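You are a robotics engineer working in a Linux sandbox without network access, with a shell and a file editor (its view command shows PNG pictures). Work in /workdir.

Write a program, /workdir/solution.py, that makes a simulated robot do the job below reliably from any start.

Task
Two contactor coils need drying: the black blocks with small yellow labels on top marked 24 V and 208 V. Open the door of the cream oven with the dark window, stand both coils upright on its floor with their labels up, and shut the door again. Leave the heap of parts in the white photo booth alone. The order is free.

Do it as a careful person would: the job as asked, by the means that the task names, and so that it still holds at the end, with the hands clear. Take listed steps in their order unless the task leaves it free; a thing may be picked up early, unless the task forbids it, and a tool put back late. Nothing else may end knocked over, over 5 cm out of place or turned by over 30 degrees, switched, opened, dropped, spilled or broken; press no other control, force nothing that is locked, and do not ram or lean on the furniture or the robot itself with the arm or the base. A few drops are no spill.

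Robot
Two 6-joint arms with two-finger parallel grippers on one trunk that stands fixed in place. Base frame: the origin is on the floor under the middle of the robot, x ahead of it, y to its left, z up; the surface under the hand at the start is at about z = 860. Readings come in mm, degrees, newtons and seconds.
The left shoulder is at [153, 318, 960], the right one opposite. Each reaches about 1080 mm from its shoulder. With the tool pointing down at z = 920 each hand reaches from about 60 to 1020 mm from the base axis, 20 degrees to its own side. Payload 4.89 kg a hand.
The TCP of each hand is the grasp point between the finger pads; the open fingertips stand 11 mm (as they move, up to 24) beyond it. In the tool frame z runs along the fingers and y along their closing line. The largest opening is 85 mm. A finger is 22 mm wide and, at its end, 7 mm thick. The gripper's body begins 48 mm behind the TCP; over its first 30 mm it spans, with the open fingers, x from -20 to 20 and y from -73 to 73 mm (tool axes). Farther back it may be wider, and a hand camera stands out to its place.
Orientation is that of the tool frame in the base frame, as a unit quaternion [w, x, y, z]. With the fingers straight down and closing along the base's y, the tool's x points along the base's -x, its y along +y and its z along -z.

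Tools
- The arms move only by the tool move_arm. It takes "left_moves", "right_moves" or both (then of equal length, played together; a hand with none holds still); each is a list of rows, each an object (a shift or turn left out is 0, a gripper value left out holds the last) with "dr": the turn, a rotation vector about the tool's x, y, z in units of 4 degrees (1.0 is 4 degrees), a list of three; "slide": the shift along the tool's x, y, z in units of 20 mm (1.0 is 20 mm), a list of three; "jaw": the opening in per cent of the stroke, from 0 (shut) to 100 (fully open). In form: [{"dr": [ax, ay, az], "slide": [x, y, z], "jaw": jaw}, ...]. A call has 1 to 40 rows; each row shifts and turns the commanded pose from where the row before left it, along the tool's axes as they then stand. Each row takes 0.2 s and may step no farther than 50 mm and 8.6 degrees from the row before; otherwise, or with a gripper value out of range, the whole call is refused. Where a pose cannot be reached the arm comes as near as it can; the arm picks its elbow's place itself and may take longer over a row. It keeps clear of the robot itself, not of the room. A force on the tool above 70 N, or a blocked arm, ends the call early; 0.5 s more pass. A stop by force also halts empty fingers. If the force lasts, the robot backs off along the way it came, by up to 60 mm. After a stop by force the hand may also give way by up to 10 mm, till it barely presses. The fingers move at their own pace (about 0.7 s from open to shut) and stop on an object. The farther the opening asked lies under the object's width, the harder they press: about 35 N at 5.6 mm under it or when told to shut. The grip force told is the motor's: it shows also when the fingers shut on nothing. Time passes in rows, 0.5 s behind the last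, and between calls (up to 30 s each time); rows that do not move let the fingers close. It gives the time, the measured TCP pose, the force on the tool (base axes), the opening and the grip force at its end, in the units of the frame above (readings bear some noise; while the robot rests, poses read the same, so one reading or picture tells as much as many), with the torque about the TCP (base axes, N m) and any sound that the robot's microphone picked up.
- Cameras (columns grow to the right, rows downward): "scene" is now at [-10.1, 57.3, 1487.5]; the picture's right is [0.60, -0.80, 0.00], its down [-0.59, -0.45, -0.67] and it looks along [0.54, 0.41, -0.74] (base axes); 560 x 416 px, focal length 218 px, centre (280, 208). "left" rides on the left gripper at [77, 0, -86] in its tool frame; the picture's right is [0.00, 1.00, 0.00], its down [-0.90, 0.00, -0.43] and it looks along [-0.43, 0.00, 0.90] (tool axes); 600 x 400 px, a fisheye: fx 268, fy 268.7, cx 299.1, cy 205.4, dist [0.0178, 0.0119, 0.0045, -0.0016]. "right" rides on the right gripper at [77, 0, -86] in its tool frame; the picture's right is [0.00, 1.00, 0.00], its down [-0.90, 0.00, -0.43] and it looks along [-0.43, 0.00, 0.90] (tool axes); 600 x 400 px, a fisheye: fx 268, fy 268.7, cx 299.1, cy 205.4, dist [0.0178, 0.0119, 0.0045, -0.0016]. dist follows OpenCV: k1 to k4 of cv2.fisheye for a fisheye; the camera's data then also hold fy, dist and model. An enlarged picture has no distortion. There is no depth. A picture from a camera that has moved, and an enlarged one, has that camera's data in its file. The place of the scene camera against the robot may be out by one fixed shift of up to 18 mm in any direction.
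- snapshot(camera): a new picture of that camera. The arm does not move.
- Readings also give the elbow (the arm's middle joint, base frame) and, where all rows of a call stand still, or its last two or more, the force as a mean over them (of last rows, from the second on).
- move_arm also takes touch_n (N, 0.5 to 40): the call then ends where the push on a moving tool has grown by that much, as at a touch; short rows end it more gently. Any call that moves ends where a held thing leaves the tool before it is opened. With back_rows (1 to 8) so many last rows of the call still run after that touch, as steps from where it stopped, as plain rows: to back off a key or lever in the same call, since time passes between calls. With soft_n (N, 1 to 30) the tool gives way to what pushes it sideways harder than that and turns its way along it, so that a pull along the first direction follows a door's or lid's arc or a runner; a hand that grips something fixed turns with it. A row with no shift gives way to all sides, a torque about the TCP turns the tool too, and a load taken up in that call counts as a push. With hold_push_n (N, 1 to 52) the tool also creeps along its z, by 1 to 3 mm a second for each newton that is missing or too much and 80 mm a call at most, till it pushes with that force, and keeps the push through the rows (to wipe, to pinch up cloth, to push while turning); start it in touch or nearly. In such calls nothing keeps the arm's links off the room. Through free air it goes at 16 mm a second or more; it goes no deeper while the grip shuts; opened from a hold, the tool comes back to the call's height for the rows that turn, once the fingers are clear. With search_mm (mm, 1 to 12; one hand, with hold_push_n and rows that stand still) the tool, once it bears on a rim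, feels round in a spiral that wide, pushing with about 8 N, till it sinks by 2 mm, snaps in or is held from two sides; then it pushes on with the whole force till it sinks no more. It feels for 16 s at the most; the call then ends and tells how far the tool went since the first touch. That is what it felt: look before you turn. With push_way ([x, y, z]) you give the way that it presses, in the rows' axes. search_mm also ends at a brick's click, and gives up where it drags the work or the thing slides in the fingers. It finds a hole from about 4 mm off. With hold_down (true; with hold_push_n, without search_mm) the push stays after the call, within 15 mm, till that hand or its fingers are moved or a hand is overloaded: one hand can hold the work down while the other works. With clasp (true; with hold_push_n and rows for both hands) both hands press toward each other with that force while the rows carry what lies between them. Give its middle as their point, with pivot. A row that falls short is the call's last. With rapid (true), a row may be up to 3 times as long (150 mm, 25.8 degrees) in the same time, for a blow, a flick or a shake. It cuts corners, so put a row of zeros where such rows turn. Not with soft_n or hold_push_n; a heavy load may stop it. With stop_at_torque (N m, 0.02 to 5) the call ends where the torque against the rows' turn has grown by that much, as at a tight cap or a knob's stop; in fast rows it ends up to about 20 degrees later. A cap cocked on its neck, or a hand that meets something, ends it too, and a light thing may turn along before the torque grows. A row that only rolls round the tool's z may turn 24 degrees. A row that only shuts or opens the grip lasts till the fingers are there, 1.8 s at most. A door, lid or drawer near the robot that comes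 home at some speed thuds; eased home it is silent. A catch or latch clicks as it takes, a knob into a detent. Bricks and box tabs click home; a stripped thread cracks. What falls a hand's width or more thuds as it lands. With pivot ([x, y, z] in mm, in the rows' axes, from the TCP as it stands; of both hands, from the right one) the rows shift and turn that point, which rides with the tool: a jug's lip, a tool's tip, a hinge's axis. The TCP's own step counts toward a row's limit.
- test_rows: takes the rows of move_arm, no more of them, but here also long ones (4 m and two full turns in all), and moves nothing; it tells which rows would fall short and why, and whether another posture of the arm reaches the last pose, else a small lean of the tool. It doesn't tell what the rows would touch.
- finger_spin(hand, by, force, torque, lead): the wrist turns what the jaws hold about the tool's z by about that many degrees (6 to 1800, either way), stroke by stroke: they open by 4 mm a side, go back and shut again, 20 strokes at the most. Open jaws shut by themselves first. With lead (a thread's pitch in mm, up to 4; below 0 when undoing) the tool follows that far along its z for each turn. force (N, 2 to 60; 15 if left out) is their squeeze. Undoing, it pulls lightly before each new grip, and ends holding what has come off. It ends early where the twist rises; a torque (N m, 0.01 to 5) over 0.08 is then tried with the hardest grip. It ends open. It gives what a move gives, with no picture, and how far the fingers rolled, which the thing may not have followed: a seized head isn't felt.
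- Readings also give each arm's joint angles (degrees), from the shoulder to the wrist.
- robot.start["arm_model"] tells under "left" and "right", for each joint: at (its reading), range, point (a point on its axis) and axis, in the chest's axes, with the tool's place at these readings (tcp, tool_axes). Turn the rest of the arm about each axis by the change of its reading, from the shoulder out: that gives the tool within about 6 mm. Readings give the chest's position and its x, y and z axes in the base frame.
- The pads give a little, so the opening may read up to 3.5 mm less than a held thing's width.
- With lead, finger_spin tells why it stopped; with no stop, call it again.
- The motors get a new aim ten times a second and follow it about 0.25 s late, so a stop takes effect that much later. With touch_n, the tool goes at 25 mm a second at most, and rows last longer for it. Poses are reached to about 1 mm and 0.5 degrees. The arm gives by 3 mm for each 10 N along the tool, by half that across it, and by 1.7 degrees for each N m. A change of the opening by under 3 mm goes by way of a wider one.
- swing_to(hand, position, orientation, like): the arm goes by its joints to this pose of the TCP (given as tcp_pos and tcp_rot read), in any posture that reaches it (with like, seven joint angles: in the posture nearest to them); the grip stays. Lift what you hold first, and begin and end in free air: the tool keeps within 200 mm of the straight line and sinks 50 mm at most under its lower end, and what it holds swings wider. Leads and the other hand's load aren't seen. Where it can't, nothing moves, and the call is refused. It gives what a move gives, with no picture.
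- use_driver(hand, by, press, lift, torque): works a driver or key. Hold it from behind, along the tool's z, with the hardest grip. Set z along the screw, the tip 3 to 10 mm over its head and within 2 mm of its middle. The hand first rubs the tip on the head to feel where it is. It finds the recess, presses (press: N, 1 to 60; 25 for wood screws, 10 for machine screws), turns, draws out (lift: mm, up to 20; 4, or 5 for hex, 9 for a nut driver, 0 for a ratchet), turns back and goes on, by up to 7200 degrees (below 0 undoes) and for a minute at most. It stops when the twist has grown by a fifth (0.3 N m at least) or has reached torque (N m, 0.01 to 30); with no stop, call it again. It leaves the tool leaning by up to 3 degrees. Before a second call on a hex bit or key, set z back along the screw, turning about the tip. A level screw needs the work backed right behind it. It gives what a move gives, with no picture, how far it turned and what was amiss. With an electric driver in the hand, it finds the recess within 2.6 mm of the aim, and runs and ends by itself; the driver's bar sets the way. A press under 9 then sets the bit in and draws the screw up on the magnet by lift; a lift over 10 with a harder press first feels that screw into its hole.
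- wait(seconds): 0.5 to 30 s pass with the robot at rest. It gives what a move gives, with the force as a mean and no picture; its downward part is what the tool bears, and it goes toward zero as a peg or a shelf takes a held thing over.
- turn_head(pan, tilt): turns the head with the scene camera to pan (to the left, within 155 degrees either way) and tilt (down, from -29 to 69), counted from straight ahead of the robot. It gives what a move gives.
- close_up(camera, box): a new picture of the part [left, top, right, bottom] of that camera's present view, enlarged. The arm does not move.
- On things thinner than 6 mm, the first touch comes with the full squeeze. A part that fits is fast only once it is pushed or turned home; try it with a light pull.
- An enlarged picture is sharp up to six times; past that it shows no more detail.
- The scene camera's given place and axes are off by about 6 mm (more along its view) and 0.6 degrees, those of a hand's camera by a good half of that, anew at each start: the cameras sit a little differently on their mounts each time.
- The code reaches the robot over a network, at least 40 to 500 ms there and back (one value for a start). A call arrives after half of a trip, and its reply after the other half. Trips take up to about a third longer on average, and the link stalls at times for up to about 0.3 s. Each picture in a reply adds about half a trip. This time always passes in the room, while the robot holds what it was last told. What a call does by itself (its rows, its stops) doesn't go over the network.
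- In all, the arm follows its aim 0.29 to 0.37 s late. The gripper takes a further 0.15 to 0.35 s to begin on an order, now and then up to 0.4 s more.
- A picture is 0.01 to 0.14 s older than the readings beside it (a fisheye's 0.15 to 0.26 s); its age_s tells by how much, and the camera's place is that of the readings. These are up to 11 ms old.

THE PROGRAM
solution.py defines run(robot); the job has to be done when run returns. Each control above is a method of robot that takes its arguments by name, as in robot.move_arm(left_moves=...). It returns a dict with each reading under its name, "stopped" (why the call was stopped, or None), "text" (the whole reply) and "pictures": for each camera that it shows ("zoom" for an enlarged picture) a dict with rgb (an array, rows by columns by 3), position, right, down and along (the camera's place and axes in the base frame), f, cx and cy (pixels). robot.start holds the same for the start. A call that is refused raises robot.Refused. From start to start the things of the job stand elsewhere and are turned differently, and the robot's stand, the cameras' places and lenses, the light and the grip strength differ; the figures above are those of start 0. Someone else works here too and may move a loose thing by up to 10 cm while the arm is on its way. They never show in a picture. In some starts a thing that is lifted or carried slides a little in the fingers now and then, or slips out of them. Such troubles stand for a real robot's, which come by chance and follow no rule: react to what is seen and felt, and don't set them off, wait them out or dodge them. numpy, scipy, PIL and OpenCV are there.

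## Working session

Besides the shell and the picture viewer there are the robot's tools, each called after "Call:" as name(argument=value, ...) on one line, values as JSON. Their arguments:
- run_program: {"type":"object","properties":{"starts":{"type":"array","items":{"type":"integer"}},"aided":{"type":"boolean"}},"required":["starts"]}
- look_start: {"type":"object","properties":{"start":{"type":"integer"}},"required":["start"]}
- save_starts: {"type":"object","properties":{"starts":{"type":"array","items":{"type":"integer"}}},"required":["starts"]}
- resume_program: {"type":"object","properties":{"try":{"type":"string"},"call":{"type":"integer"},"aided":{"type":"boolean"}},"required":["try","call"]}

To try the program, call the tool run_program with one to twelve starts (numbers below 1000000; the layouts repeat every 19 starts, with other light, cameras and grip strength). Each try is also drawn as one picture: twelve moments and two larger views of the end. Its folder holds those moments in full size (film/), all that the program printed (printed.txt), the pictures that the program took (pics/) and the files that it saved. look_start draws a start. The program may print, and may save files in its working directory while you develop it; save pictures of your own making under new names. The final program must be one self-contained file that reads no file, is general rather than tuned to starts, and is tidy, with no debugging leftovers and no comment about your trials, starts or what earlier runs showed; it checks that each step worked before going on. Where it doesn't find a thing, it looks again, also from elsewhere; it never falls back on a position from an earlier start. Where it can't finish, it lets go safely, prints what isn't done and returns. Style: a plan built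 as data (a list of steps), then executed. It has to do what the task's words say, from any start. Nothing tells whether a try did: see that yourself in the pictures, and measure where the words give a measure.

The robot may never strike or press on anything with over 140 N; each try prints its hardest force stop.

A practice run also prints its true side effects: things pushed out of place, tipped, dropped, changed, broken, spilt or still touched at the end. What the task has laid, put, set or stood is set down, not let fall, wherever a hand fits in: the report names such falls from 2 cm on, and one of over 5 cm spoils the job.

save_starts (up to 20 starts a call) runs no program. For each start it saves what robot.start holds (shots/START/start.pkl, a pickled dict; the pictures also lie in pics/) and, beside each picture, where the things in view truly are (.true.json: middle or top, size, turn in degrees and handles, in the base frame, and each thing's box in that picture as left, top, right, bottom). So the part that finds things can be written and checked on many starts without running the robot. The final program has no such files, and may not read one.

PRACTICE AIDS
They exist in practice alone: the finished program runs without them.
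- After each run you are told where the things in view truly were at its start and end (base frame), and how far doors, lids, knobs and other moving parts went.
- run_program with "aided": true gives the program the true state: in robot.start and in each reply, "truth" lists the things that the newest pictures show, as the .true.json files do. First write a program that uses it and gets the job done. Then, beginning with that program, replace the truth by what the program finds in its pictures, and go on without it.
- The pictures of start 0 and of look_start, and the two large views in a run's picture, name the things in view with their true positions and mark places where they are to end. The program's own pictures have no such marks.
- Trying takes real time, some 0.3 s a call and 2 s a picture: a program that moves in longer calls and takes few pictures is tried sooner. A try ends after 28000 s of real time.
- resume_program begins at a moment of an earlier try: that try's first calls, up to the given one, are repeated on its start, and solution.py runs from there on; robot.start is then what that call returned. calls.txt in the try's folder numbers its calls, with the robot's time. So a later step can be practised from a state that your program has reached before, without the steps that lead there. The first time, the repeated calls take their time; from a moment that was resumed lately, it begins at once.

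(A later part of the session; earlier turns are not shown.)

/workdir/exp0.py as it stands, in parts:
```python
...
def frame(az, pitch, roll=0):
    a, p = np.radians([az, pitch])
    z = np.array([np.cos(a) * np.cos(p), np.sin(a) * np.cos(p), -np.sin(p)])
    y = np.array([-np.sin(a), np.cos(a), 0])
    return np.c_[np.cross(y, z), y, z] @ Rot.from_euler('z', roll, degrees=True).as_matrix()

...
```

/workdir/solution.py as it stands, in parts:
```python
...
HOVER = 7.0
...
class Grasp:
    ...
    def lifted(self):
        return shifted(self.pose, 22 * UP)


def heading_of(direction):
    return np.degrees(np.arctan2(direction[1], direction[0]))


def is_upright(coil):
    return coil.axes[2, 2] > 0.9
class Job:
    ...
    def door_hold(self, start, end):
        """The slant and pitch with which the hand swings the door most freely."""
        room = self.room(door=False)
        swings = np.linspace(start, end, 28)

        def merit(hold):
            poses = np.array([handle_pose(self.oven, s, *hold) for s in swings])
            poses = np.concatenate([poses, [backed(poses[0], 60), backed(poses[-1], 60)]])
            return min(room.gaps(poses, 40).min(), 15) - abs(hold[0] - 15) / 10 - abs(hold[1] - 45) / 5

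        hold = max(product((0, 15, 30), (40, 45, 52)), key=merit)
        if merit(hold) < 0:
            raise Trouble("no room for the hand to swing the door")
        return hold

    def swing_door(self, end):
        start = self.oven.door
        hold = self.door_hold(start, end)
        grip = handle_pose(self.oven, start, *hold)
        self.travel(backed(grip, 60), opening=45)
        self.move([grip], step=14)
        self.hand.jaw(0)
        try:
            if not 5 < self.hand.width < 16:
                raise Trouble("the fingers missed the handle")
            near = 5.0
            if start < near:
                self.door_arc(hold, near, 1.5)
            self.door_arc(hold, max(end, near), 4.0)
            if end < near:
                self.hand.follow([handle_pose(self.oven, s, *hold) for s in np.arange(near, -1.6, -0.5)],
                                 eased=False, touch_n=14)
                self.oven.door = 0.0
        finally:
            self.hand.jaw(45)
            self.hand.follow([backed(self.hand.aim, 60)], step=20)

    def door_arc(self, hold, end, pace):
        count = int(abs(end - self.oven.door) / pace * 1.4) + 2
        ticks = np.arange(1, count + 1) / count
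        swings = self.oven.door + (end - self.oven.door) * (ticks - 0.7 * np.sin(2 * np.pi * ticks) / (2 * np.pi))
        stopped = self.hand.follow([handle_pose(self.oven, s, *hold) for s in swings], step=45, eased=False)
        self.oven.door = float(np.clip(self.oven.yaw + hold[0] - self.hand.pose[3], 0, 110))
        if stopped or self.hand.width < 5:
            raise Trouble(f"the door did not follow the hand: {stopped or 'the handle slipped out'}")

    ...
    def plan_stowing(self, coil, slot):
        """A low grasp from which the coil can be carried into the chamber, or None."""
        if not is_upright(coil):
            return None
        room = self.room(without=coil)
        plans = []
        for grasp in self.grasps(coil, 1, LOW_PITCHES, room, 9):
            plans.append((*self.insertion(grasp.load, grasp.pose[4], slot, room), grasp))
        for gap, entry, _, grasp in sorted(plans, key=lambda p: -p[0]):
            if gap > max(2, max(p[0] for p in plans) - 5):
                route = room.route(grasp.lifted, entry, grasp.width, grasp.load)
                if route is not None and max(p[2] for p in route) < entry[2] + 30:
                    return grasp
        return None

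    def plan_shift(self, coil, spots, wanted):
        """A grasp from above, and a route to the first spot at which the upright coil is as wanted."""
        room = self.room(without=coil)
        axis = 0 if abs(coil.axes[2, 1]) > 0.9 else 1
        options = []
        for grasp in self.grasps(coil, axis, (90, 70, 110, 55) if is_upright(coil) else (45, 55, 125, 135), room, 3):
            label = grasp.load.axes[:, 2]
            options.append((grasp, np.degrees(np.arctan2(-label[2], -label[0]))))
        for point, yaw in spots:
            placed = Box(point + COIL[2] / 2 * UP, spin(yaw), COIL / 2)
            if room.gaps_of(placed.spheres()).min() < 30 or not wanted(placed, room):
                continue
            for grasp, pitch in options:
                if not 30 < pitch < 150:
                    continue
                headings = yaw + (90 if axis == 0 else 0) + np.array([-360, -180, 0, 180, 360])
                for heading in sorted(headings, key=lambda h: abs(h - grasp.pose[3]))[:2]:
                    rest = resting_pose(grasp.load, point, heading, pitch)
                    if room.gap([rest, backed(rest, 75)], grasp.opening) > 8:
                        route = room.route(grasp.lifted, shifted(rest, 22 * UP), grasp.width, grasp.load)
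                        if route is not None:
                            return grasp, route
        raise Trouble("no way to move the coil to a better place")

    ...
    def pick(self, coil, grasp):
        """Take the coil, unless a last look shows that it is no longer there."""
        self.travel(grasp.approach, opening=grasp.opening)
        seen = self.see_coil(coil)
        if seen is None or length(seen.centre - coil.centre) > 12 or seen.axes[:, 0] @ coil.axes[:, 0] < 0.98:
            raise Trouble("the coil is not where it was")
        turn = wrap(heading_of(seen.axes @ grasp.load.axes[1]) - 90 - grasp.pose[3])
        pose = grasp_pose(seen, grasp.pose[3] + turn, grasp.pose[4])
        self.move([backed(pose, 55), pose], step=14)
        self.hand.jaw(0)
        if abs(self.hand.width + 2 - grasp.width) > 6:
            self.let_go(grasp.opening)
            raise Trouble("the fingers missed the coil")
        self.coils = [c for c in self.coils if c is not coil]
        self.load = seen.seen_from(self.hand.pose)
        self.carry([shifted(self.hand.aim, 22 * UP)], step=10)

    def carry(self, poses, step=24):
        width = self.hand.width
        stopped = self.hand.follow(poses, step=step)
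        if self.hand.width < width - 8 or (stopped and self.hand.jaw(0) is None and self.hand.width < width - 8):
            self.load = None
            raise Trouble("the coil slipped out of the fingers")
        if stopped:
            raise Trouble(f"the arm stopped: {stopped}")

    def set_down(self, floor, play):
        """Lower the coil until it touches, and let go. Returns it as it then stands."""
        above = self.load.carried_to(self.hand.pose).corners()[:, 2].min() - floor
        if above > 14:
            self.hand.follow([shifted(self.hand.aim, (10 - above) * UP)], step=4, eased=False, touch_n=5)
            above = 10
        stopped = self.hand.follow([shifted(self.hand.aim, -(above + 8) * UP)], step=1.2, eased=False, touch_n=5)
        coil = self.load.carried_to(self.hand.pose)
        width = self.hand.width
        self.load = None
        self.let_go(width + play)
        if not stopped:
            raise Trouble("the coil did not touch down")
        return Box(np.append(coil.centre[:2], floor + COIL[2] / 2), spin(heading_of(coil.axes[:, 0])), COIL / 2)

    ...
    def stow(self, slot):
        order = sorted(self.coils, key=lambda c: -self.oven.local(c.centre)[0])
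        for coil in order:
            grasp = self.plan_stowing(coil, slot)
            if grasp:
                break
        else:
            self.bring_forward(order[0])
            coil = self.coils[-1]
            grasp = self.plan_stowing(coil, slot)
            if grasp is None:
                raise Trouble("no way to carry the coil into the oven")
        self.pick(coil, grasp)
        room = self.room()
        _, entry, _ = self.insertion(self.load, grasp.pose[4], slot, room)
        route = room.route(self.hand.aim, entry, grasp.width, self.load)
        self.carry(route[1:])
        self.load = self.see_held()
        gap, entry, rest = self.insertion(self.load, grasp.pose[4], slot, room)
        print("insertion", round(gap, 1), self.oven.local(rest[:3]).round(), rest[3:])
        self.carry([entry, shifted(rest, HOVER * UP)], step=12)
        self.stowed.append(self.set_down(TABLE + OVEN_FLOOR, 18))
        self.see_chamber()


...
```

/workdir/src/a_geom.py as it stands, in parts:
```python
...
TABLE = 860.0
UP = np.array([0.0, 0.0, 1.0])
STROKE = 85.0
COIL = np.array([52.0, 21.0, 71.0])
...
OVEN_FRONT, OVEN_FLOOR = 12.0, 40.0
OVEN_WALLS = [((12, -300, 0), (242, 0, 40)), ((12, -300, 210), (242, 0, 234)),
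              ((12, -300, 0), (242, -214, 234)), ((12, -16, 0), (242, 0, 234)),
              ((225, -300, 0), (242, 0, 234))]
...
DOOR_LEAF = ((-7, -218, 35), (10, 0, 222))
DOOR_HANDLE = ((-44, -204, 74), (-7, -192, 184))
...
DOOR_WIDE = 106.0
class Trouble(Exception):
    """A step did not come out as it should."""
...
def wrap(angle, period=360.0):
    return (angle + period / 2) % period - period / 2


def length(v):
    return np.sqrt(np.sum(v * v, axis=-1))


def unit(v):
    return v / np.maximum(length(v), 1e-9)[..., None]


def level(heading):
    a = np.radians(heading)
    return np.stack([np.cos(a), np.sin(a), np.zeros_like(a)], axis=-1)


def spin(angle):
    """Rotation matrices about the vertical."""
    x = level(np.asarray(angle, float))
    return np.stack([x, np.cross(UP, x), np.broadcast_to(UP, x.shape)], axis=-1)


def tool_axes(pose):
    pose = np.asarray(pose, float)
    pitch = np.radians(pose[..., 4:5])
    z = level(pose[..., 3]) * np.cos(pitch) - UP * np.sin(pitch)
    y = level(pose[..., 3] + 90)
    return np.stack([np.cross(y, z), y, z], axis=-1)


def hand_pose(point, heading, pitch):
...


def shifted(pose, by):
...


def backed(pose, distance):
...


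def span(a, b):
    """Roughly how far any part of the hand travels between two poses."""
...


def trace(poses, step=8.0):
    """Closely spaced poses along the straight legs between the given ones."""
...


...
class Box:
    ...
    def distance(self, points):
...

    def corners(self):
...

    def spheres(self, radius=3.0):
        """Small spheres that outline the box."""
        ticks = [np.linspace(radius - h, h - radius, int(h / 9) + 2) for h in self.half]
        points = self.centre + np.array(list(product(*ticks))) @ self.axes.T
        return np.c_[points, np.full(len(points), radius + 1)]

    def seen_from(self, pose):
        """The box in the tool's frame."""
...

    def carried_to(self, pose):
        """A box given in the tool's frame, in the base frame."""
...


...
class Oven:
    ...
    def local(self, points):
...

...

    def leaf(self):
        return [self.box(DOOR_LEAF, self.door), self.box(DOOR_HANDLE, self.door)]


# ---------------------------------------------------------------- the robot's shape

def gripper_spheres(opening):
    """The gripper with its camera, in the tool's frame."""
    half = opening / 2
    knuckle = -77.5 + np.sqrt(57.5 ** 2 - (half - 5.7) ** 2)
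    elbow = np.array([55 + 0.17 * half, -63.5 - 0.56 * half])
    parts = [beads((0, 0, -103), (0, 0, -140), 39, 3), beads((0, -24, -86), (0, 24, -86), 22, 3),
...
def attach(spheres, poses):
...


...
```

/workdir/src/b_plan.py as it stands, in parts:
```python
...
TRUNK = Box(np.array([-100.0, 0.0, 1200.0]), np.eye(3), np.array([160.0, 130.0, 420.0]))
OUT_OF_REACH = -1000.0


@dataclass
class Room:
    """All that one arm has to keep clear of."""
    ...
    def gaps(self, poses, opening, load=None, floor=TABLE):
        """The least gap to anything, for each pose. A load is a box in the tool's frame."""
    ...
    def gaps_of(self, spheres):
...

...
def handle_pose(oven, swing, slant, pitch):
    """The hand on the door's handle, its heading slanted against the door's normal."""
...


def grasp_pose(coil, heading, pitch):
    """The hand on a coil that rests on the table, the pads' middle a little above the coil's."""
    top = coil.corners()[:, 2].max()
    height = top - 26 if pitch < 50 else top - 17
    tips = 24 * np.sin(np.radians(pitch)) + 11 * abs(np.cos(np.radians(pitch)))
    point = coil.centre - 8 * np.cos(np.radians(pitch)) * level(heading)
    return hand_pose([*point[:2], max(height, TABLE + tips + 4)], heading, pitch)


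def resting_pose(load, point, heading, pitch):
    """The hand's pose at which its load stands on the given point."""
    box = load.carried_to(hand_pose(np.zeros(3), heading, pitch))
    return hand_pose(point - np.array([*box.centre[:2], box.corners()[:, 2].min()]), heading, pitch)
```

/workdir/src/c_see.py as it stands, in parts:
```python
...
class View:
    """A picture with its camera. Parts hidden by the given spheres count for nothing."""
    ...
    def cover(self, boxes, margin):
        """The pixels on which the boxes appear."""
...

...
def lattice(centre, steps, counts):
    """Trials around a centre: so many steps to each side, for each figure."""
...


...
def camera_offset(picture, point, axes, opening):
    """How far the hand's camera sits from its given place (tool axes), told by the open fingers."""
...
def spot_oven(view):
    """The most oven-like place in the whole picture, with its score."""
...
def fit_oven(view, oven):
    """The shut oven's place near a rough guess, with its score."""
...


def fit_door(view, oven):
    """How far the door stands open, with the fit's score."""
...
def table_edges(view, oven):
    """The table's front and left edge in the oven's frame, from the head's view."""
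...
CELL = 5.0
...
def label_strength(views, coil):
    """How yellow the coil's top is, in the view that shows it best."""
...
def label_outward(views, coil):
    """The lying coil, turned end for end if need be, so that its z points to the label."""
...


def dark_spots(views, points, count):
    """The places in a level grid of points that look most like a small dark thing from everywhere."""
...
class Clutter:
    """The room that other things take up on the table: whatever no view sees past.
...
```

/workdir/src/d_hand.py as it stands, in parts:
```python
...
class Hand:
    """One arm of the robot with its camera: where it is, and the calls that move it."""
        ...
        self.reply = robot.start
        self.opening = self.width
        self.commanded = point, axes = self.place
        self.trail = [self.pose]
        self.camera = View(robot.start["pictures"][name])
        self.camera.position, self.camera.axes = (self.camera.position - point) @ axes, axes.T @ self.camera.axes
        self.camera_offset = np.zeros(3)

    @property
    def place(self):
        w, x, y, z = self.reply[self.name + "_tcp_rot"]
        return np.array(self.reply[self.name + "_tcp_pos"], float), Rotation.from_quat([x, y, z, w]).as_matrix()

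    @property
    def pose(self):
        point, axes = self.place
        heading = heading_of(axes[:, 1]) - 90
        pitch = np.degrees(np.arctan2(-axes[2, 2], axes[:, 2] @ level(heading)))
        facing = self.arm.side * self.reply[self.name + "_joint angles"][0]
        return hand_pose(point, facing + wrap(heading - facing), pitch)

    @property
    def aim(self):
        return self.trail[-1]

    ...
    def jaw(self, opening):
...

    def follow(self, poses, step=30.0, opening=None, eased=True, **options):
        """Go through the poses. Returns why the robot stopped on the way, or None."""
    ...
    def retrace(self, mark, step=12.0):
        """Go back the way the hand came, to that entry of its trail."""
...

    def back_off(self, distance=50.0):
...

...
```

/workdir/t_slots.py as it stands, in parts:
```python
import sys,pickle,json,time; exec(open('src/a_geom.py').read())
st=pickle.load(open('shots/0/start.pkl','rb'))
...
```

```bash
cd /workdir && python - <<'E'
s=open('src/a_geom.py').read()
s=s.replace('''def spin(angle):''','''def heading_of(direction):
    return np.degrees(np.arctan2(direction[1], direction[0]))


def spin(angle):''')
s=s.replace('''    def spheres(self, radius=3.0):''','''    @property
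    def bottom(self):
        return self.corners()[:, 2].min()

    @property
    def tilt(self):
        return np.degrees(np.arccos(np.clip(self.axes[2, 2], -1, 1)))

    def spheres(self, radius=3.0):''')
s=s.replace('''    def leaf(self):
        return [self.box(DOOR_LEAF, self.door), self.box(DOOR_HANDLE, self.door)]
''','''    def leaf(self):
        return [self.box(DOOR_LEAF, self.door), self.box(DOOR_HANDLE, self.door)]

    def door_would_hit(self, thing):
        points = thing.spheres()[:, :3]
        return any(self.box(DOOR_LEAF, swing).distance(points).min() < 12 for swing in np.arange(0, DOOR_WIDE, 4))

    def holds(self, coil):
        """Whether the coil stands upright on the floor, well behind the door."""
        return coil.tilt < 10 and coil.bottom > TABLE + OVEN_FLOOR / 2 and self.local(coil.corners())[:, 0].min() > 23
''')
open('src/a_geom.py','w').write(s)
s=open('src/b_plan.py').read()
a=s.index("def grasp_pose"); 
s=s[:a]+'''def resting_pose(load, point, heading, pitch):
    """The hand's pose at which its load stands on the given point."""
    box = load.carried_to(hand_pose(np.zeros(3), heading, pitch))
    return hand_pose(point - np.array([*box.centre[:2], box.bottom]), heading, pitch)


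def upright_pitch(load):
    """The hand's pitch at which its load has the label up."""
    return np.degrees(np.arctan2(-load.axes[2, 2], -load.axes[0, 2]))


def way_out(pose, floor):
    """The hand's way from a grasp to where it is clear of the coil. Under the oven's roof it keeps low."""
    if floor < TABLE + OVEN_FLOOR / 2:
        return [pose, backed(pose, 75)]
    return [pose, shifted(pose, 3 * UP - 30 * level(pose[3])), shifted(pose, 25 * UP - 95 * level(pose[3]))]


class Grasp:
    """The hand on a resting coil, the pads above the coil's middle and on the wider part of it."""

    def __init__(self, coil, heading, pitch):
        sin, cos = np.sin(np.radians(pitch)), np.cos(np.radians(pitch))
        top = coil.corners()[:, 2].max()
        height = max(top - (26 if pitch < 50 else 17), coil.bottom + 24 * sin + 11 * abs(cos) + 4)
        point = coil.centre + 10 * coil.axes[:, 2] - 8 * cos * level(heading)
        self.pose = hand_pose([*point[:2], height], heading, pitch)
        self.load = coil.seen_from(self.pose)
        self.width = COIL[np.argmax(np.abs(self.load.axes[1]))]
        on_table = coil.bottom < TABLE + OVEN_FLOOR / 2
        self.opening = min(self.width + (30 if on_table else 20), STROKE)
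        self.way_in = way_out(self.pose, coil.bottom)[::-1]
        self.lifted = shifted(self.pose, (22 if on_table else HOVER) * UP)
'''
s=s.replace("OUT_OF_REACH = -1000.0\n","OUT_OF_REACH = -1000.0\nHOVER = 7.0\n")
open('src/b_plan.py','w').write(s)
E
cat > src/e_work.py <<'E'


# ---------------------------------------------------------------- getting about and looking round

# Places for the hand's camera, in the oven's frame.
OVEN_EYES = [(-262, -170, 266), (-300, -100, 300)]
CHAMBER_EYES = [(-215, -165, 235), (-200, -70, 190)]
TABLE_EYES = [[(-430, -70, 340), (-430, -420, 340), (-150, -460, 340), (-130, -130, 370)],
              [(-460, -220, 380), (-330, -600, 380), (-160, -330, 400), (-280, -20, 380), (-300, -280, 430)]]


class Workplace:
    """What the robot knows of the table, and how the working hand gets about and looks round."""

    def __init__(self, robot):
        self.robot = robot
        self.hands = [Hand(robot, "left"), Hand(robot, "right")]
        self.hand, self.idle = self.hands
        self.oven = self.grid = self.clutter = None
        self.coils = []

    @property
    def stowed(self):
        return [coil for coil in self.coils if self.oven.holds(coil)]

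    @property
    def waiting(self):
        return [coil for coil in self.coils if not self.oven.holds(coil)]

    def room(self, without=None, door=True):
        coils = [coil for coil in self.coils if coil is not without]
        boxes = self.oven.body() + (self.oven.leaf() if door else []) + coils
        return Room(self.hand.arm, boxes, self.idle.spheres(), self.clutter)

    def move(self, poses, **options):
        """Move the hand, and back off if it meets anything."""
        stopped = self.hand.follow(poses, **options)
        if stopped or self.hand.force > 12 or span(self.hand.pose, self.hand.aim) > 12:
            self.hand.back_off()
            raise Trouble(f"the arm did not get through: {stopped or 'it fell short'}")

    def travel(self, goals, opening):
        """Take the empty hand by a free way to the first of the goals that has one."""
        room = self.room()
        for goal in goals:
            route = room.route(self.hand.aim, goal, max(opening, self.hand.opening))
            if route is not None:
                return self.move(route[1:], opening=opening)
        raise Trouble("no free way for the hand")

    def raise_hands(self):
        for hand in self.hands:
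            home = hand_pose([370, -330 * hand.arm.side, 1230], 0, 90)
            if hand is self.hand and self.oven is not None:
                self.travel([home], STROKE)
            elif hand.follow([shifted(hand.aim, max(1200 - hand.aim[2], 0) * UP), home], opening=STROKE):
                raise Trouble(f"the {hand.name} hand could not be raised")

    def view(self, target=None, size=0.0):
        picture = self.hand.picture(target, size)
        shift = self.hand.place[1] @ self.hand.camera_offset
        return View(picture, shift, np.concatenate([hand.spheres() for hand in self.hands]))

    def face(self, eye, target, heading=0.0):
        """Bring the hand's camera as near the eye as it can go, with the target clear of the fingers."""
        changes = lattice([0, 0, 30, 0, -10], (45, 45, 30, 30, 10), (3, 3, 1, 2, 1))
        changes = changes[np.argsort(length(changes * [1, 1, 1.2, 1.2, 1.5]))]
        eyes, headings = eye + changes[:, :3], self.oven.yaw + heading + changes[:, 3]
        rays = target - eyes
        ahead = np.sum(rays * level(headings), axis=1)
        poses = np.c_[eyes, headings, np.degrees(np.arctan2(-rays[:, 2], ahead)) + 8 + changes[:, 4]]
        poses[:, :3] -= tool_axes(poses) @ self.hand.camera.position
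        poses = poses[np.abs(np.sum(unit(rays) * level(headings + 90), axis=1)) < 0.6]
        room = self.room()
        for first in range(0, len(poses), 100):
            batch = poses[first:first + 100]
            roomy = batch[room.gaps(batch, STROKE) > 30]
            if len(roomy):
                return self.travel(roomy[:3], STROKE)
        raise Trouble("no place for the hand to look from")

    def look(self, eye, target, size=None, heading=0.0):
        self.face(eye, target, heading)
        return self.view() if size is None else self.view(target, size)

    def find_oven(self):
        """Spot the oven with the head's camera, then measure its place with the nearer hand's."""
        for pan, tilt in ((0, 40), (25, 35), (-25, 35), (50, 35), (-50, 35)):
            self.robot.turn_head(pan=pan, tilt=tilt)
            picture = self.robot.snapshot(camera="scene")["pictures"]["scene"]
            scene = View(picture, blocked_by=np.concatenate([hand.spheres() for hand in self.hands]))
            oven, score = spot_oven(scene)
            if score > 0.62:
                break
        else:
            raise Trouble("the oven is not to be seen")
        self.oven = oven
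        self.hand, self.idle = sorted(self.hands, key=lambda hand: length(hand.arm.base - oven.point([0, -115, 0])))
        self.calibrate()
        for eye in OVEN_EYES:
            fitted, score = fit_oven(self.look(oven.point(eye), oven.point([0, -150, 125]), 370), oven)
            if score > 0.62:
                break
        else:
            raise Trouble("the oven's front could not be measured")
        self.oven = fitted
        front, left = table_edges(scene, fitted)
        ticks = np.arange(front + 15, 100, CELL), np.arange(-720, left - 15, CELL), [0.0]
        self.grid = np.stack(np.meshgrid(*ticks, indexing="ij"), axis=-1)[:, :, 0]

    def calibrate(self):
        """Find the camera's true place on the hand from the open fingers, seen against the table."""
        for x, y in ((-380, -200), (-420, -120), (-420, -320)):
            self.face(self.oven.point([x, y, 380]), self.oven.point([x - 60, y, 0]))
            point, axes = self.hand.place
            self.hand.camera_offset, score = camera_offset(self.hand.picture(point, 140), point, axes, STROKE)
            if score > 0.6:
                return
        raise Trouble("the fingers could not be made out in the hand's picture")

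    def see_door(self):
        """Measure the door's angle, from the side on which it should stand."""
        swing = min(self.oven.door, 70)
        eye, middle = self.oven.point(OVEN_EYES[0], swing), self.oven.point([0, -130, 125], self.oven.door)
        seen, score = fit_door(self.look(eye, middle, 420, -swing / 2), self.oven)
        if score > 0.45:
            self.oven.door = max(seen, 0.0)
        return score > 0.45

    def see_chamber(self):
        """The coils on the oven's floor."""
        views = [self.look(self.oven.point(eye), self.oven.point([50, -115, 75]), 250) for eye in CHAMBER_EYES]
        found = []
        while len(found) < 2:
            coil, score = fit_any_coil(views, self.oven.point([70, -115, OVEN_FLOOR]), 80, (6, 3, 2, 1))
            coil = label_outward(views, coil) if coil.tilt > 45 else coil
            if score < 0.45 or (coil.tilt < 45 and label_strength(views, coil) < 0.1):
                break
            found.append(coil)
            for view in views:
                view.usable[view.cover([coil], 1)] = 0
        return found

    def survey(self):
        """Find both coils, and map what else stands on the table."""
        inside = self.see_chamber() if self.oven.door > 90 else []
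        for eyes in TABLE_EYES:
            views = [self.look(self.oven.point(eye), self.oven.point((np.add(eye, [-280, -260, 0]) * [0.5, 0.5, 0])))
                     for eye in eyes]
            outside = self.coils_on_table(views)[:2 - len(inside)]
            if len(inside + outside) == 2:
                break
        self.coils = inside + outside
        self.clutter = Clutter(views, self.oven, self.grid, outside)
        if len(self.coils) < 2:
            raise Trouble("a coil is not to be seen")

    def coils_on_table(self, views):
        """Dark blocks of a coil's shape with a yellow label, the likeliest first."""
        found, body = [], self.oven.box(OVEN_WALLS[0])
        for spot in dark_spots(views, self.oven.point(self.grid + 12 * UP), 14):
            if body.distance(spot) > 5 and all(coil.distance(spot) > 5 for _, coil in found):
                coil, score = fit_any_coil(views, np.append(spot[:2], TABLE), 15, (5, 3, 2))
                if score > 0.5 and (coil.tilt > 45 or label_strength(views, coil) > 0.12):
                    found.append((score, coil))
        coils = [coil for _, coil in sorted(found, key=lambda f: -f[0])]
        lying = (self.find_label(coil) for coil in coils if coil.tilt > 45)
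        return [coil for coil in coils if coil.tilt < 45] + [coil for coil in lying if coil is not None]

    def find_label(self, coil):
        """Look at both ends of a lying block. None if neither bears a label."""
        views = [self.look(coil.centre + end * 140 * coil.axes[:, 2] + 250 * UP, coil.centre, 170) for end in (1, -1)]
        coil = label_outward(views, coil)
        return fit_coil(views, coil, 8, 9, (2, 1))[0] if label_strength(views, coil) > 0.12 else None

    def recheck(self, coil, view, turn):
        """Update the coil's place from a nearer view, which has to show it about where it was."""
        seen, score = fit_coil([view], coil, 10, turn, (2, 1.2, 0.8))
        if score < 0.55 or length(seen.centre - coil.centre) > 12:
            raise Trouble("the coil is no longer where it was")
        coil.centre, coil.axes = seen.centre, seen.axes
E
cat > src/f_job.py <<'E'


# ---------------------------------------------------------------- the job

# Where a coil may be set down, in the oven's frame: depth, place across and the hand's heading.
FIRST_PLACES = list(product((62, 66), (-72, -66, -60), (20, 25, 30, 35)))
SECOND_PLACES = list(product((62, 66), (-150, -140, -132, -124, -116), (-5, 0, 5, 10, 15, 20))) + FIRST_PLACES
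LOW_PITCHES = (31, 35)


class Job(Workplace):
    def __init__(self, robot):
        super().__init__(robot)
        self.grasp = self.load = self.picked_at = None

    # ---- the door

    def open_door(self):
        for coil in self.waiting:
            if self.oven.door_would_hit(coil):
                self.shift(coil, lambda placed, room: not self.oven.door_would_hit(placed))
        self.swing_door(DOOR_WIDE)
        self.see_door()
        if self.oven.door < DOOR_WIDE - 8:
            raise Trouble("the door is not wide open")

    def shut_door(self):
        self.swing_door(0.0)
        if not self.see_door() or self.oven.door > 2:
            raise Trouble("the door is not shut")

    def door_hold(self, start, end):
        """The slant and pitch with which the hand swings the door most freely."""
        room = self.room(door=False)

        def merit(hold):
            poses = [handle_pose(self.oven, swing, *hold) for swing in np.linspace(start, end, 28)]
            gap = room.gaps(np.array([backed(poses[0], 60), *poses, backed(poses[-1], 60)]), 45).min()
            return gap > 3, min(gap, 15) - abs(hold[0] - 15) / 10 - abs(hold[1] - 45) / 5

        hold = max(product((0, 15, 30), (40, 45, 52, 60)), key=merit)
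        if not merit(hold)[0]:
            raise Trouble("no room for the hand to swing the door")
        return hold

    def swing_door(self, end):
        """Take the handle and lead it round the hinge, slowly near the catch."""
        near = 5.0
        hold = self.door_hold(self.oven.door, end)
        grip = handle_pose(self.oven, self.oven.door, *hold)
        self.travel([backed(grip, 60)], 45)
        self.move([grip], step=14)
        self.hand.jaw(0)
        try:
            if not 5 < self.hand.width < 16:
                raise Trouble("the fingers missed the handle")
            if self.oven.door < near:
                self.door_arc(hold, near, 1.5)
            self.door_arc(hold, max(end, near), 4.0)
            if end < near:
                poses = [handle_pose(self.oven, swing, *hold) for swing in np.arange(near, -1.6, -0.5)]
                self.hand.follow(poses, eased=False, touch_n=14)
                self.oven.door = 0.0
        finally:
            self.hand.jaw(45)
            self.hand.follow([backed(self.hand.aim, 60)], step=20)

    def door_arc(self, hold, end, pace):
        count = int(abs(end - self.oven.door) / pace * 1.4) + 2
        ticks = np.arange(1, count + 1) / count
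        swings = self.oven.door + (end - self.oven.door) * (ticks - 0.7 * np.sin(2 * np.pi * ticks) / (2 * np.pi))
        stopped = self.hand.follow([handle_pose(self.oven, swing, *hold) for swing in swings], eased=False)
        self.oven.door = float(np.clip(self.oven.yaw + hold[0] - self.hand.pose[3], 0, 110))
        if stopped or self.hand.width < 5:
            raise Trouble(f"the door did not follow the hand: {stopped or 'the handle slipped out'}")

    # ---- choosing grasps and places

    def grasps(self, coil, pitches, room, least):
        """Grasps with at least so much room to spare, the best first."""
        found = []
        across = heading_of(coil.axes[:, 0 if abs(coil.axes[2, 1]) > 0.9 else 1])
        for heading, pitch in product(across + np.arange(-450, 451, 180), pitches):
            if abs(heading) < 240:
                grasp = Grasp(coil, heading, pitch)
                gap = min(room.gap(grasp.way_in, grasp.opening), room.gap([grasp.pose, grasp.lifted], grasp.width))
                if gap >= least:
                    found.append((min(gap, 14) - span(self.hand.aim, grasp.pose) / 500, grasp))
        return [grasp for _, grasp in sorted(found, key=lambda f: -f[0])]

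    def insertion(self, load, pitch, room):
        """The freest way into the chamber: its gap, the pose before it, and the pose with the coil on the floor."""
        best = (OUT_OF_REACH, None, None)
        for depth, across, heading in SECOND_PLACES if self.stowed else FIRST_PLACES:
            heading += self.oven.yaw
            rest = resting_pose(load, self.oven.point([depth, across, OVEN_FLOOR]), heading, pitch)
            hover = shifted(rest, HOVER * UP)
            for rise in (4, 30):
                entry = shifted(hover, rise * UP - 105 * level(heading))
                poses = trace([entry, hover], 20)
                carried = attach(load.spheres(), poses)
                gap = min(room.gaps(np.vstack([poses, rest]), COIL[1] + 16).min(), room.gaps_of(carried[0]).min(),
                          room.gaps_of(carried + np.append(20 * UP, 0)).min())
                merit = gap + (depth - 62) / 3 - rise / 15
                if merit > best[0]:
                    best = (merit, entry, rest)
        return best

    def plan_stowing(self, coil):
        """A low grasp from which the coil can be carried into the chamber, or None."""
        if coil.tilt > 10:
            return None
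        room = self.room(without=coil)
        grasps = self.grasps(coil, LOW_PITCHES, room, 6 if coil.bottom < TABLE + 10 else 1)
        plans = sorted(((*self.insertion(g.load, g.pose[4], room), g) for g in grasps), key=lambda p: -p[0])
        for gap, entry, _, grasp in plans:
            if gap > max(1, plans[0][0] - 5):
                route = room.route(grasp.lifted, entry, grasp.width, grasp.load)
                if route is not None and max(pose[2] for pose in route) < max(entry[2], grasp.lifted[2]) + 30:
                    return grasp
        return None

    def plan_shift(self, coil, wanted):
        """A grasp from above, and a route to a spot before the oven at which the upright coil is as wanted."""
        room = self.room(without=coil)
        grasps = self.grasps(coil, (90, 70, 110, 55) if coil.tilt < 45 else (45, 55, 125, 135), room, 1)
        grasps = [grasp for grasp in grasps if 30 < upright_pitch(grasp.load) < 150]
        for x, y, turn in product((-110, -150, -200, -260, -320), (-130, -90, -170, -220), (20, 0, 45, -25, 75)):
            point, yaw = self.oven.point([x, y, 0]), self.oven.yaw + turn
            placed = Box(point + COIL[2] / 2 * UP, spin(yaw), COIL / 2)
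            if not grasps or room.gaps_of(placed.spheres()).min() < 30 or not wanted(placed, room):
                continue
            for grasp in grasps[:4]:
                headings = yaw + (90 if grasp.width > COIL[1] else 0) + np.arange(-360, 361, 180)
                for heading in sorted(headings, key=lambda h: abs(h - grasp.pose[3]))[:2]:
                    rest = resting_pose(grasp.load, point, heading, upright_pitch(grasp.load))
                    if room.gap(way_out(rest, TABLE), grasp.opening) > 8:
                        route = room.route(grasp.lifted, shifted(rest, 22 * UP), grasp.width, grasp.load)
                        if route is not None:
                            return grasp, route
        raise Trouble("no way to move the coil to a better place")

    # ---- handling a coil

    def inspect(self, coil):
        """Look at a coil on the table from close above before the hand goes down to it."""
        if coil.bottom < TABLE + 10:
            eye = coil.centre + 250 * UP - 60 * level(self.oven.yaw)
            self.recheck(coil, self.look(eye, coil.centre, 190), 9)

    def pick(self, coil, grasp):
        """Take the coil, unless a last look shows that it is no longer there."""
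        self.travel(grasp.way_in[:1], grasp.opening)
        self.recheck(coil, self.view(coil.centre, 150), 0)
        grasp = Grasp(coil, *grasp.pose[3:])
        self.move(grasp.way_in, step=5, eased=False, touch_n=8)
        self.hand.jaw(0)
        if abs(self.hand.width + 1 - grasp.width) > 6:
            self.let_go(grasp.opening, coil.bottom)
            raise Trouble("the fingers missed the coil")
        self.coils = [other for other in self.coils if other is not coil]
        self.grasp, self.load, self.picked_at = grasp, grasp.load, len(self.hand.trail) - 1
        self.carry([grasp.lifted], step=10)

    def carry(self, poses, step=22, **options):
        stopped = self.hand.follow(poses, step=step, **options)
        self.check_grip(stopped)
        if stopped or self.hand.force > 12 or span(self.hand.pose, self.hand.aim) > 12:
            raise Trouble(f"the coil met something on its way: {stopped or 'the arm fell short'}")

    def check_grip(self, stopped):
        if stopped:
            self.hand.jaw(0)
        if self.hand.width < self.grasp.width - 8:
            self.load = None
            raise Trouble("the coil slipped out of the fingers")

    def see_load(self):
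        """Measure how the coil sits in the fingers now."""
        pose = self.hand.pose
        load, score = fit_held(self.view(self.load.carried_to(pose).centre, 130), self.load, pose)
        if score < 0.3:
            raise Trouble("the coil does not sit in the fingers as it did")
        self.load = load

    def set_down(self, floor, play):
        """Lower the coil until it touches, and let go."""
        above = self.load.carried_to(self.hand.pose).bottom - floor
        stopped = above > 16 and self.hand.follow([shifted(self.hand.aim, (12 - above) * UP)], step=4, eased=False, touch_n=5)
        if not stopped:
            down = shifted(self.hand.aim, -(min(above, 16) + 12) * UP)
            stopped = self.hand.follow([down], step=1.2, eased=False, touch_n=5)
        self.check_grip(stopped)
        if not stopped:
            raise Trouble("the coil did not touch down")
        coil = self.load.carried_to(self.hand.pose)
        if coil.tilt < 45:
            coil = Box(np.append(coil.centre[:2], floor + COIL[2] / 2), spin(heading_of(coil.axes[:, 0])), coil.half)
        self.coils.append(coil)
        self.let_go(self.grasp.width + play, floor)

    def let_go(self, opening, floor):
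        self.load = None
        self.hand.jaw(opening)
        self.move(way_out(self.hand.aim, floor)[1:], step=14)

    def shift(self, coil, wanted):
        """Stand the coil upright on the table before the oven."""
        self.inspect(coil)
        grasp, route = self.plan_shift(coil, wanted)
        self.pick(coil, grasp)
        self.carry(route[1:])
        self.see_load()
        if self.load.carried_to(self.hand.pose).tilt > 10:
            self.carry([hand_pose(self.hand.aim[:3], self.hand.aim[3], upright_pitch(self.load))])
        self.set_down(TABLE, 30)

    def stow(self, count):
        """See to it that so many coils stand in the oven."""
        self.survey()
        if len(self.stowed) >= count:
            return
        waiting = sorted(self.waiting, key=lambda c: -self.oven.local(c.centre)[0])
        coil = next((c for c in waiting if self.plan_stowing(c)), None)
        if coil is None:
            self.shift(waiting[0], lambda placed, room: self.grasps(placed, LOW_PITCHES[:1], room, 10))
            coil = self.coils[-1]
        self.inspect(coil)
        grasp = self.plan_stowing(coil)
        if grasp is None:
            raise Trouble("no way to carry the coil into the oven")
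        self.pick(coil, grasp)
        self.put_in()
        self.coils = self.see_chamber() + self.waiting
        if len(self.stowed) < count:
            raise Trouble("the coil does not stand in the oven")

    def put_in(self):
        room, pitch = self.room(), self.grasp.pose[4]
        gap, entry, _ = self.insertion(self.load, pitch, room)
        route = room.route(self.hand.aim, entry, self.grasp.width, self.load) if gap > -1 else None
        if route is None:
            raise Trouble("no way to carry the coil into the oven")
        self.carry(route[1:])
        self.see_load()
        gap, entry, rest = self.insertion(self.load, pitch, room)
        if gap < -1 or self.load.carried_to(self.hand.pose).tilt > 16:
            raise Trouble("the coil has slid too far in the fingers")
        self.carry([entry], step=12)
        self.carry([shifted(rest, HOVER * UP)], step=5, eased=False, touch_n=8)
        self.set_down(TABLE + OVEN_FLOOR, 18)

    def recover(self):
        """After a trouble, put a coil that is still held back where it came from."""
        if self.load is None:
            return
        trail, start = np.array(self.hand.trail[self.picked_at:]), self.grasp.pose
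        clear = np.flatnonzero(trail[:, 2] >= self.grasp.lifted[2] - 1)
        if len(clear):
            self.hand.retrace(self.picked_at + clear[0], step=20)
        floor = self.grasp.load.carried_to(start).bottom
        try:
            self.set_down(floor, 20)
        finally:
            if self.load is not None:
                self.let_go(self.grasp.opening, floor)


PLAN = [
    ("raise the hands", Job.raise_hands),
    ("find the oven", Job.find_oven),
    ("find the coils", Job.survey),
    ("open the door", Job.open_door),
    ("stand the first coil in the oven", partial(Job.stow, count=1)),
    ("stand the second coil in the oven", partial(Job.stow, count=2)),
    ("shut the door", Job.shut_door),
    ("take the hands away", Job.raise_hands),
]
ATTEMPTS = 6


def succeeds(job, name, step):
    try:
        step(job)
    except (Trouble, job.robot.Refused) as trouble:
        print(f"{name}: {trouble}")
        return False
    return True


def execute(job, plan):
    for number, (name, step) in enumerate(plan):
        for _ in range(ATTEMPTS):
            if succeeds(job, name, step):
                break
            succeeds(job, "let go", Job.recover)
        else:
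            succeeds(job, "take the hands away", Job.raise_hands)
            print("Not done: " + "; ".join(name for name, _ in plan[number:]))
            return
    print("Done: both coils stand in the oven and its door is shut.")


def run(robot):
    execute(Job(robot), PLAN)
E
cat > src/z_debug.py <<'E'


import pickle, time, builtins, traceback
np.set_printoptions(precision=1, suppress=True, linewidth=200)
JOB = None
def log(*a):
    with open('log.txt', 'a') as f: builtins.print(*a, file=f)
def print(*a):
    log('PRINT', *a); builtins.print(*a)
class Rec:
    def __init__(s, robot): s.r = robot; s.start = robot.start; s.n = 0; s.truth = robot.start.get('truth'); s.Refused = robot.Refused; s.t = 0
    def __getattr__(s, name):
        def call(**kw):
            r = getattr(s.r, name)(**kw); s.n += 1; s.t = r.get('t', s.t)
            if r.get('truth'): s.truth = r['truth']
            if r.get('stopped'): log('  stop', s.n, r['t'], r['stopped'][:110], 'F', r.get(JOB.hand.name + '_wrist_force'))
            if r.get('heard'): log('  heard', s.n, r['t'], r['heard'])
            if r.get('pictures'):
                who = [f.name for f in traceback.extract_stack() if f.name in ('calibrate', 'find_oven', 'see_door', 'see_chamber', 'survey', 'find_label', 'inspect', 'pick', 'see_load')][-1]
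                h = JOB.hand
                pickle.dump(((who, h.name, h.pose, h.width, h.camera_offset, JOB.idle.pose, JOB.oven and vars(JOB.oven).copy(), JOB.grid is not None and JOB.grid[[0, -1], [0, -1]], getattr(JOB, 'load', None) and vars(JOB.load)), name, kw, r), open(f'rec{s.n:03d}.pkl', 'wb'))
            return r
        return call
def show(x):
    if isinstance(x, Box):
        out = f'Box({JOB.oven.local(x.centre)} yaw {heading_of(x.axes[:, 0]):.0f} tilt {x.tilt:.0f}'
        T = [t for t in (JOB.robot.truth or []) if t['name'] == 'contactor coil']
        if T:
            t = min(T, key=lambda t: length(t['centre'] - x.centre))
            if length(t['centre'] - x.centre) < 130: out += f" ERR {x.centre - t['centre']} {wrap(heading_of(x.axes[:, 0]) - t['yaw'], 180):.0f} tt {t['tilt']}"
        return out + ')'
    if isinstance(x, Oven): return f'Oven({x.hinge[:2]} {x.yaw:.1f})'
    if isinstance(x, Grasp): return f'Grasp({x.pose})'
    if isinstance(x, (tuple, list)): return '[' + ', '.join(show(y) for y in x) + ']'
    if isinstance(x, (float, np.floating)): return f'{x:.2f}'
    return str(x)
def logged(f, name, fmt=None):
    def g(*a, **k):
        r = f(*a, **k); txt = fmt(r, *a) if fmt else show(r)
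        if txt is not None: log(f'{JOB.robot.n:4d} {JOB.robot.t:6.1f}', name, txt)
        return r
    return g
for n in 'spot_oven fit_oven fit_door table_edges camera_offset'.split(): globals()[n] = logged(globals()[n], n)
fit_any_coil = logged(fit_any_coil, 'any', lambda r, v, *a: show(r) + f' lab {label_strength(v, label_outward(v, r[0])):.2f}' if r[1] > 0.42 else None)
fit_coil = logged(fit_coil, 'fit_coil', lambda r, v, c, d, t, re: show(r) + f' moved {r[0].centre - c.centre}' if t < 90 else None)
fit_held = logged(fit_held, 'held', lambda r, v, l, p: show(r[0].carried_to(p)) + f' {r[1]:.2f} before ' + show(l.carried_to(p)))
for n in 'plan_stowing door_hold'.split(): setattr(Job, n, logged(getattr(Job, n), n))
Job.plan_shift = logged(Job.plan_shift, 'plan_shift', lambda r, *a: show(r[0]) + str(np.array(r[1]).round().tolist()))
Job.insertion = logged(Job.insertion, 'insertion', lambda r, s, *a: f'{r[0]:.1f} {r[2] is not None and (s.oven.local(r[2][:3]), r[2][3:], r[1][2] - r[2][2])}' if s.load is not None else None)
Job.door_arc = logged(Job.door_arc, 'arc', lambda r, s, *a: f'{s.oven.door:.1f} F {s.hand.force:.0f} w {s.hand.width}')
Job.set_down = logged(Job.set_down, 'set_down', lambda r, s, *a: show(s.coils[-1]))
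_survey = Job.survey
def survey(s):
    try: _survey(s)
    finally:
        if s.clutter is not None: np.save(f'heights{s.robot.n:03d}.npy', s.clutter.heights.astype(np.uint8))
Job.survey = survey
PLAN[2] = (PLAN[2][0], survey)

def run(robot):
    global JOB
    JOB = Job(Rec(robot))
    execute(JOB, PLAN)
    log('cpu', time.process_time())
E
mv src/z_aided.py src_old/; cat > build.sh <<'E'
#!/bin/sh
cd /workdir
cat src/a_geom.py src/b_plan.py src/c_see.py src/d_hand.py src/e_work.py src/f_job.py > clean.py
cat clean.py "$@" > solution.py
python -m pyflakes clean.py 2>/dev/null; python -c "import solution" && wc -l solution.py
E
chmod +x build.sh; ./build.sh src/z_debug.py
```

```text
1386 solution.py
```

Call:
run_program(starts=[2,6], aided=true)

```text
start 2: the program ran to its end; ended at 547 s after 200 calls; force stops 0; side effects: none; picture: runs/009_start2/film.png
truly, at the start (base frame, mm): dryer door middle [880.0, 297.0, 988.0], turned to 0.0 degrees (shut 0.0, open 110.0); contactor coil middle [510.0, 346.0, 896.0], turned -40.0 degrees; coil dryer chamber top [990.0, 293.0, 900.0], turned -90.0 degrees; contactor coil middle [613.0, 112.0, 896.0], turned -119.0 degrees; lid middle [620.0, 30.0, 949.0], turned -90.0 degrees; screw jar middle [620.0, 30.0, 906.0], turned -90.0 degrees; test card middle [460.0, 25.0, 860.0], turned 0.0 degrees; kitchen scale middle [550.0, -150.0, 869.0], turned -90.0 degrees; kitchen scale tare button middle [464.0, -205.0, 879.0], slid to -0.0 (shut 0.0, open 2.0); rubber stamp middle [693.0, 10.0, 899.0], turned -80.0 degrees; ink pad middle [778.0, 20.0, 866.0], turned -90.0 degrees
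truly, at the end (base frame, mm): dryer door middle [772.0, 440.0, 988.0], turned to 107.6 degrees (shut 0.0, open 110.0); contactor coil middle [941.0, 341.0, 936.0], turned 30.0 degrees; coil dryer chamber top [990.0, 293.0, 900.0], turned -90.0 degrees; contactor coil middle [613.0, 112.0, 896.0], turned -119.0 degrees; kitchen scale tare button middle [464.0, -205.0, 879.0], slid to -0.0 (shut 0.0, open 2.0); kitchen scale middle [550.0, -150.0, 869.0], turned -90.0 degrees
truly, parts that move: dryer door turns from 0 (shut) to 110 (open) degrees: 0 at the start, 0 to 107.6 on the way, 107.6 at the end; kitchen scale tare button slides from 0 (shut) to 2 (open) mm: -0 at the start, -0 to -0 on the way, -0 at the end; dryer heat dial turns from -50 (shut) to 50 (open) degrees: -50 at the start, -50 to -50 on the way, -50 at the end; dryer heat switch turns from -25 (shut) to 25 (open) degrees: -25 at the start, -25 to -25 on the way, -25 at the end; printer power switch turns from -25 (shut) to 25 (open) degrees: -25 at the start, -25 to -25 on the way, -25 at the end; print key slides from 0 (shut) to 4 (open) mm: -0 at the start, -0 to -0 on the way, -0 at the end; printer lid turns from 0 (shut) to 105 (open) degrees: -0 at the start, -0 to -0 on the way, -0 at the end
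stand the first coil in the oven: the coil slipped out of the fingers
stand the first coil in the oven: the coil is no longer where it was
stand the first coil in the oven: the coil slipped out of the fingers
stand the first coil in the oven: no way to move the coil to a better place
stand the second coil in the oven: no way to move the coil to a better place
stand the second coil in the oven: no way to move the coil to a better place
stand the second coil in the oven: no way to move the coil to a better place
stand the second coil in the oven: no way to move the coil to a better place
stand the second coil in the oven: no way to move the coil to a better place
stand the second coil in the oven: no way to move the coil to a better place
Not done: stand the second coil in the oven; shut the door; take the hands away

start 6: the program ran to its end; ended at 491 s after 208 calls; force stops 0; side effects: coil tipped; picture: runs/009_start6/film.png
truly, at the start (base frame, mm): dryer door middle [979.0, 298.0, 988.0], turned to 0.0 degrees (shut 0.0, open 110.0); contactor coil middle [745.0, 193.0, 896.0], turned -76.0 degrees; coil dryer chamber top [1090.0, 293.0, 900.0], turned -90.0 degrees; contactor coil middle [659.0, 406.0, 896.0], turned 78.0 degrees; test card middle [560.0, 25.0, 860.0], turned 0.0 degrees; lid middle [720.0, 30.0, 949.0], turned -90.0 degrees; screw jar middle [720.0, 30.0, 906.0], turned -90.0 degrees; kitchen scale tare button middle [564.0, -205.0, 879.0], slid to -0.0 (shut 0.0, open 2.0); kitchen scale middle [650.0, -150.0, 869.0], turned -90.0 degrees
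truly, at the end (base frame, mm): dryer door middle [872.0, 439.0, 988.0], turned to 107.0 degrees (shut 0.0, open 110.0); contactor coil middle [1040.0, 335.0, 936.0], turned 29.0 degrees; coil dryer chamber top [1090.0, 293.0, 900.0], turned -90.0 degrees; contactor coil middle [713.0, 342.0, 870.0], turned 73.0 degrees; kitchen scale tare button middle [564.0, -205.0, 879.0], slid to -0.0 (shut 0.0, open 2.0)
truly, parts that move: dryer door turns from 0 (shut) to 110 (open) degrees: 0 at the start, 0 to 107 on the way, 107 at the end; kitchen scale tare button slides from 0 (shut) to 2 (open) mm: -0 at the start, -0 to -0 on the way, -0 at the end; dryer heat dial turns from -50 (shut) to 50 (open) degrees: -50 at the start, -50 to -50 on the way, -50 at the end; dryer heat switch turns from -25 (shut) to 25 (open) degrees: -25 at the start, -25 to -25 on the way, -25 at the end; printer power switch turns from -25 (shut) to 25 (open) degrees: -25 at the start, -25 to -25 on the way, -25 at the end; print key slides from 0 (shut) to 4 (open) mm: -0 at the start, -0 to -0 on the way, -0 at the end; printer lid turns from 0 (shut) to 105 (open) degrees: -0 at the start, -0 to -0 on the way, -0 at the end
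stand the first coil in the oven: the coil does not stand in the oven
stand the first coil in the oven: a coil is not to be seen
stand the first coil in the oven: a coil is not to be seen
stand the first coil in the oven: a coil is not to be seen
stand the first coil in the oven: a coil is not to be seen
stand the first coil in the oven: a coil is not to be seen
Not done: stand the first coil in the oven; stand the second coil in the oven; shut the door; take the hands away
```

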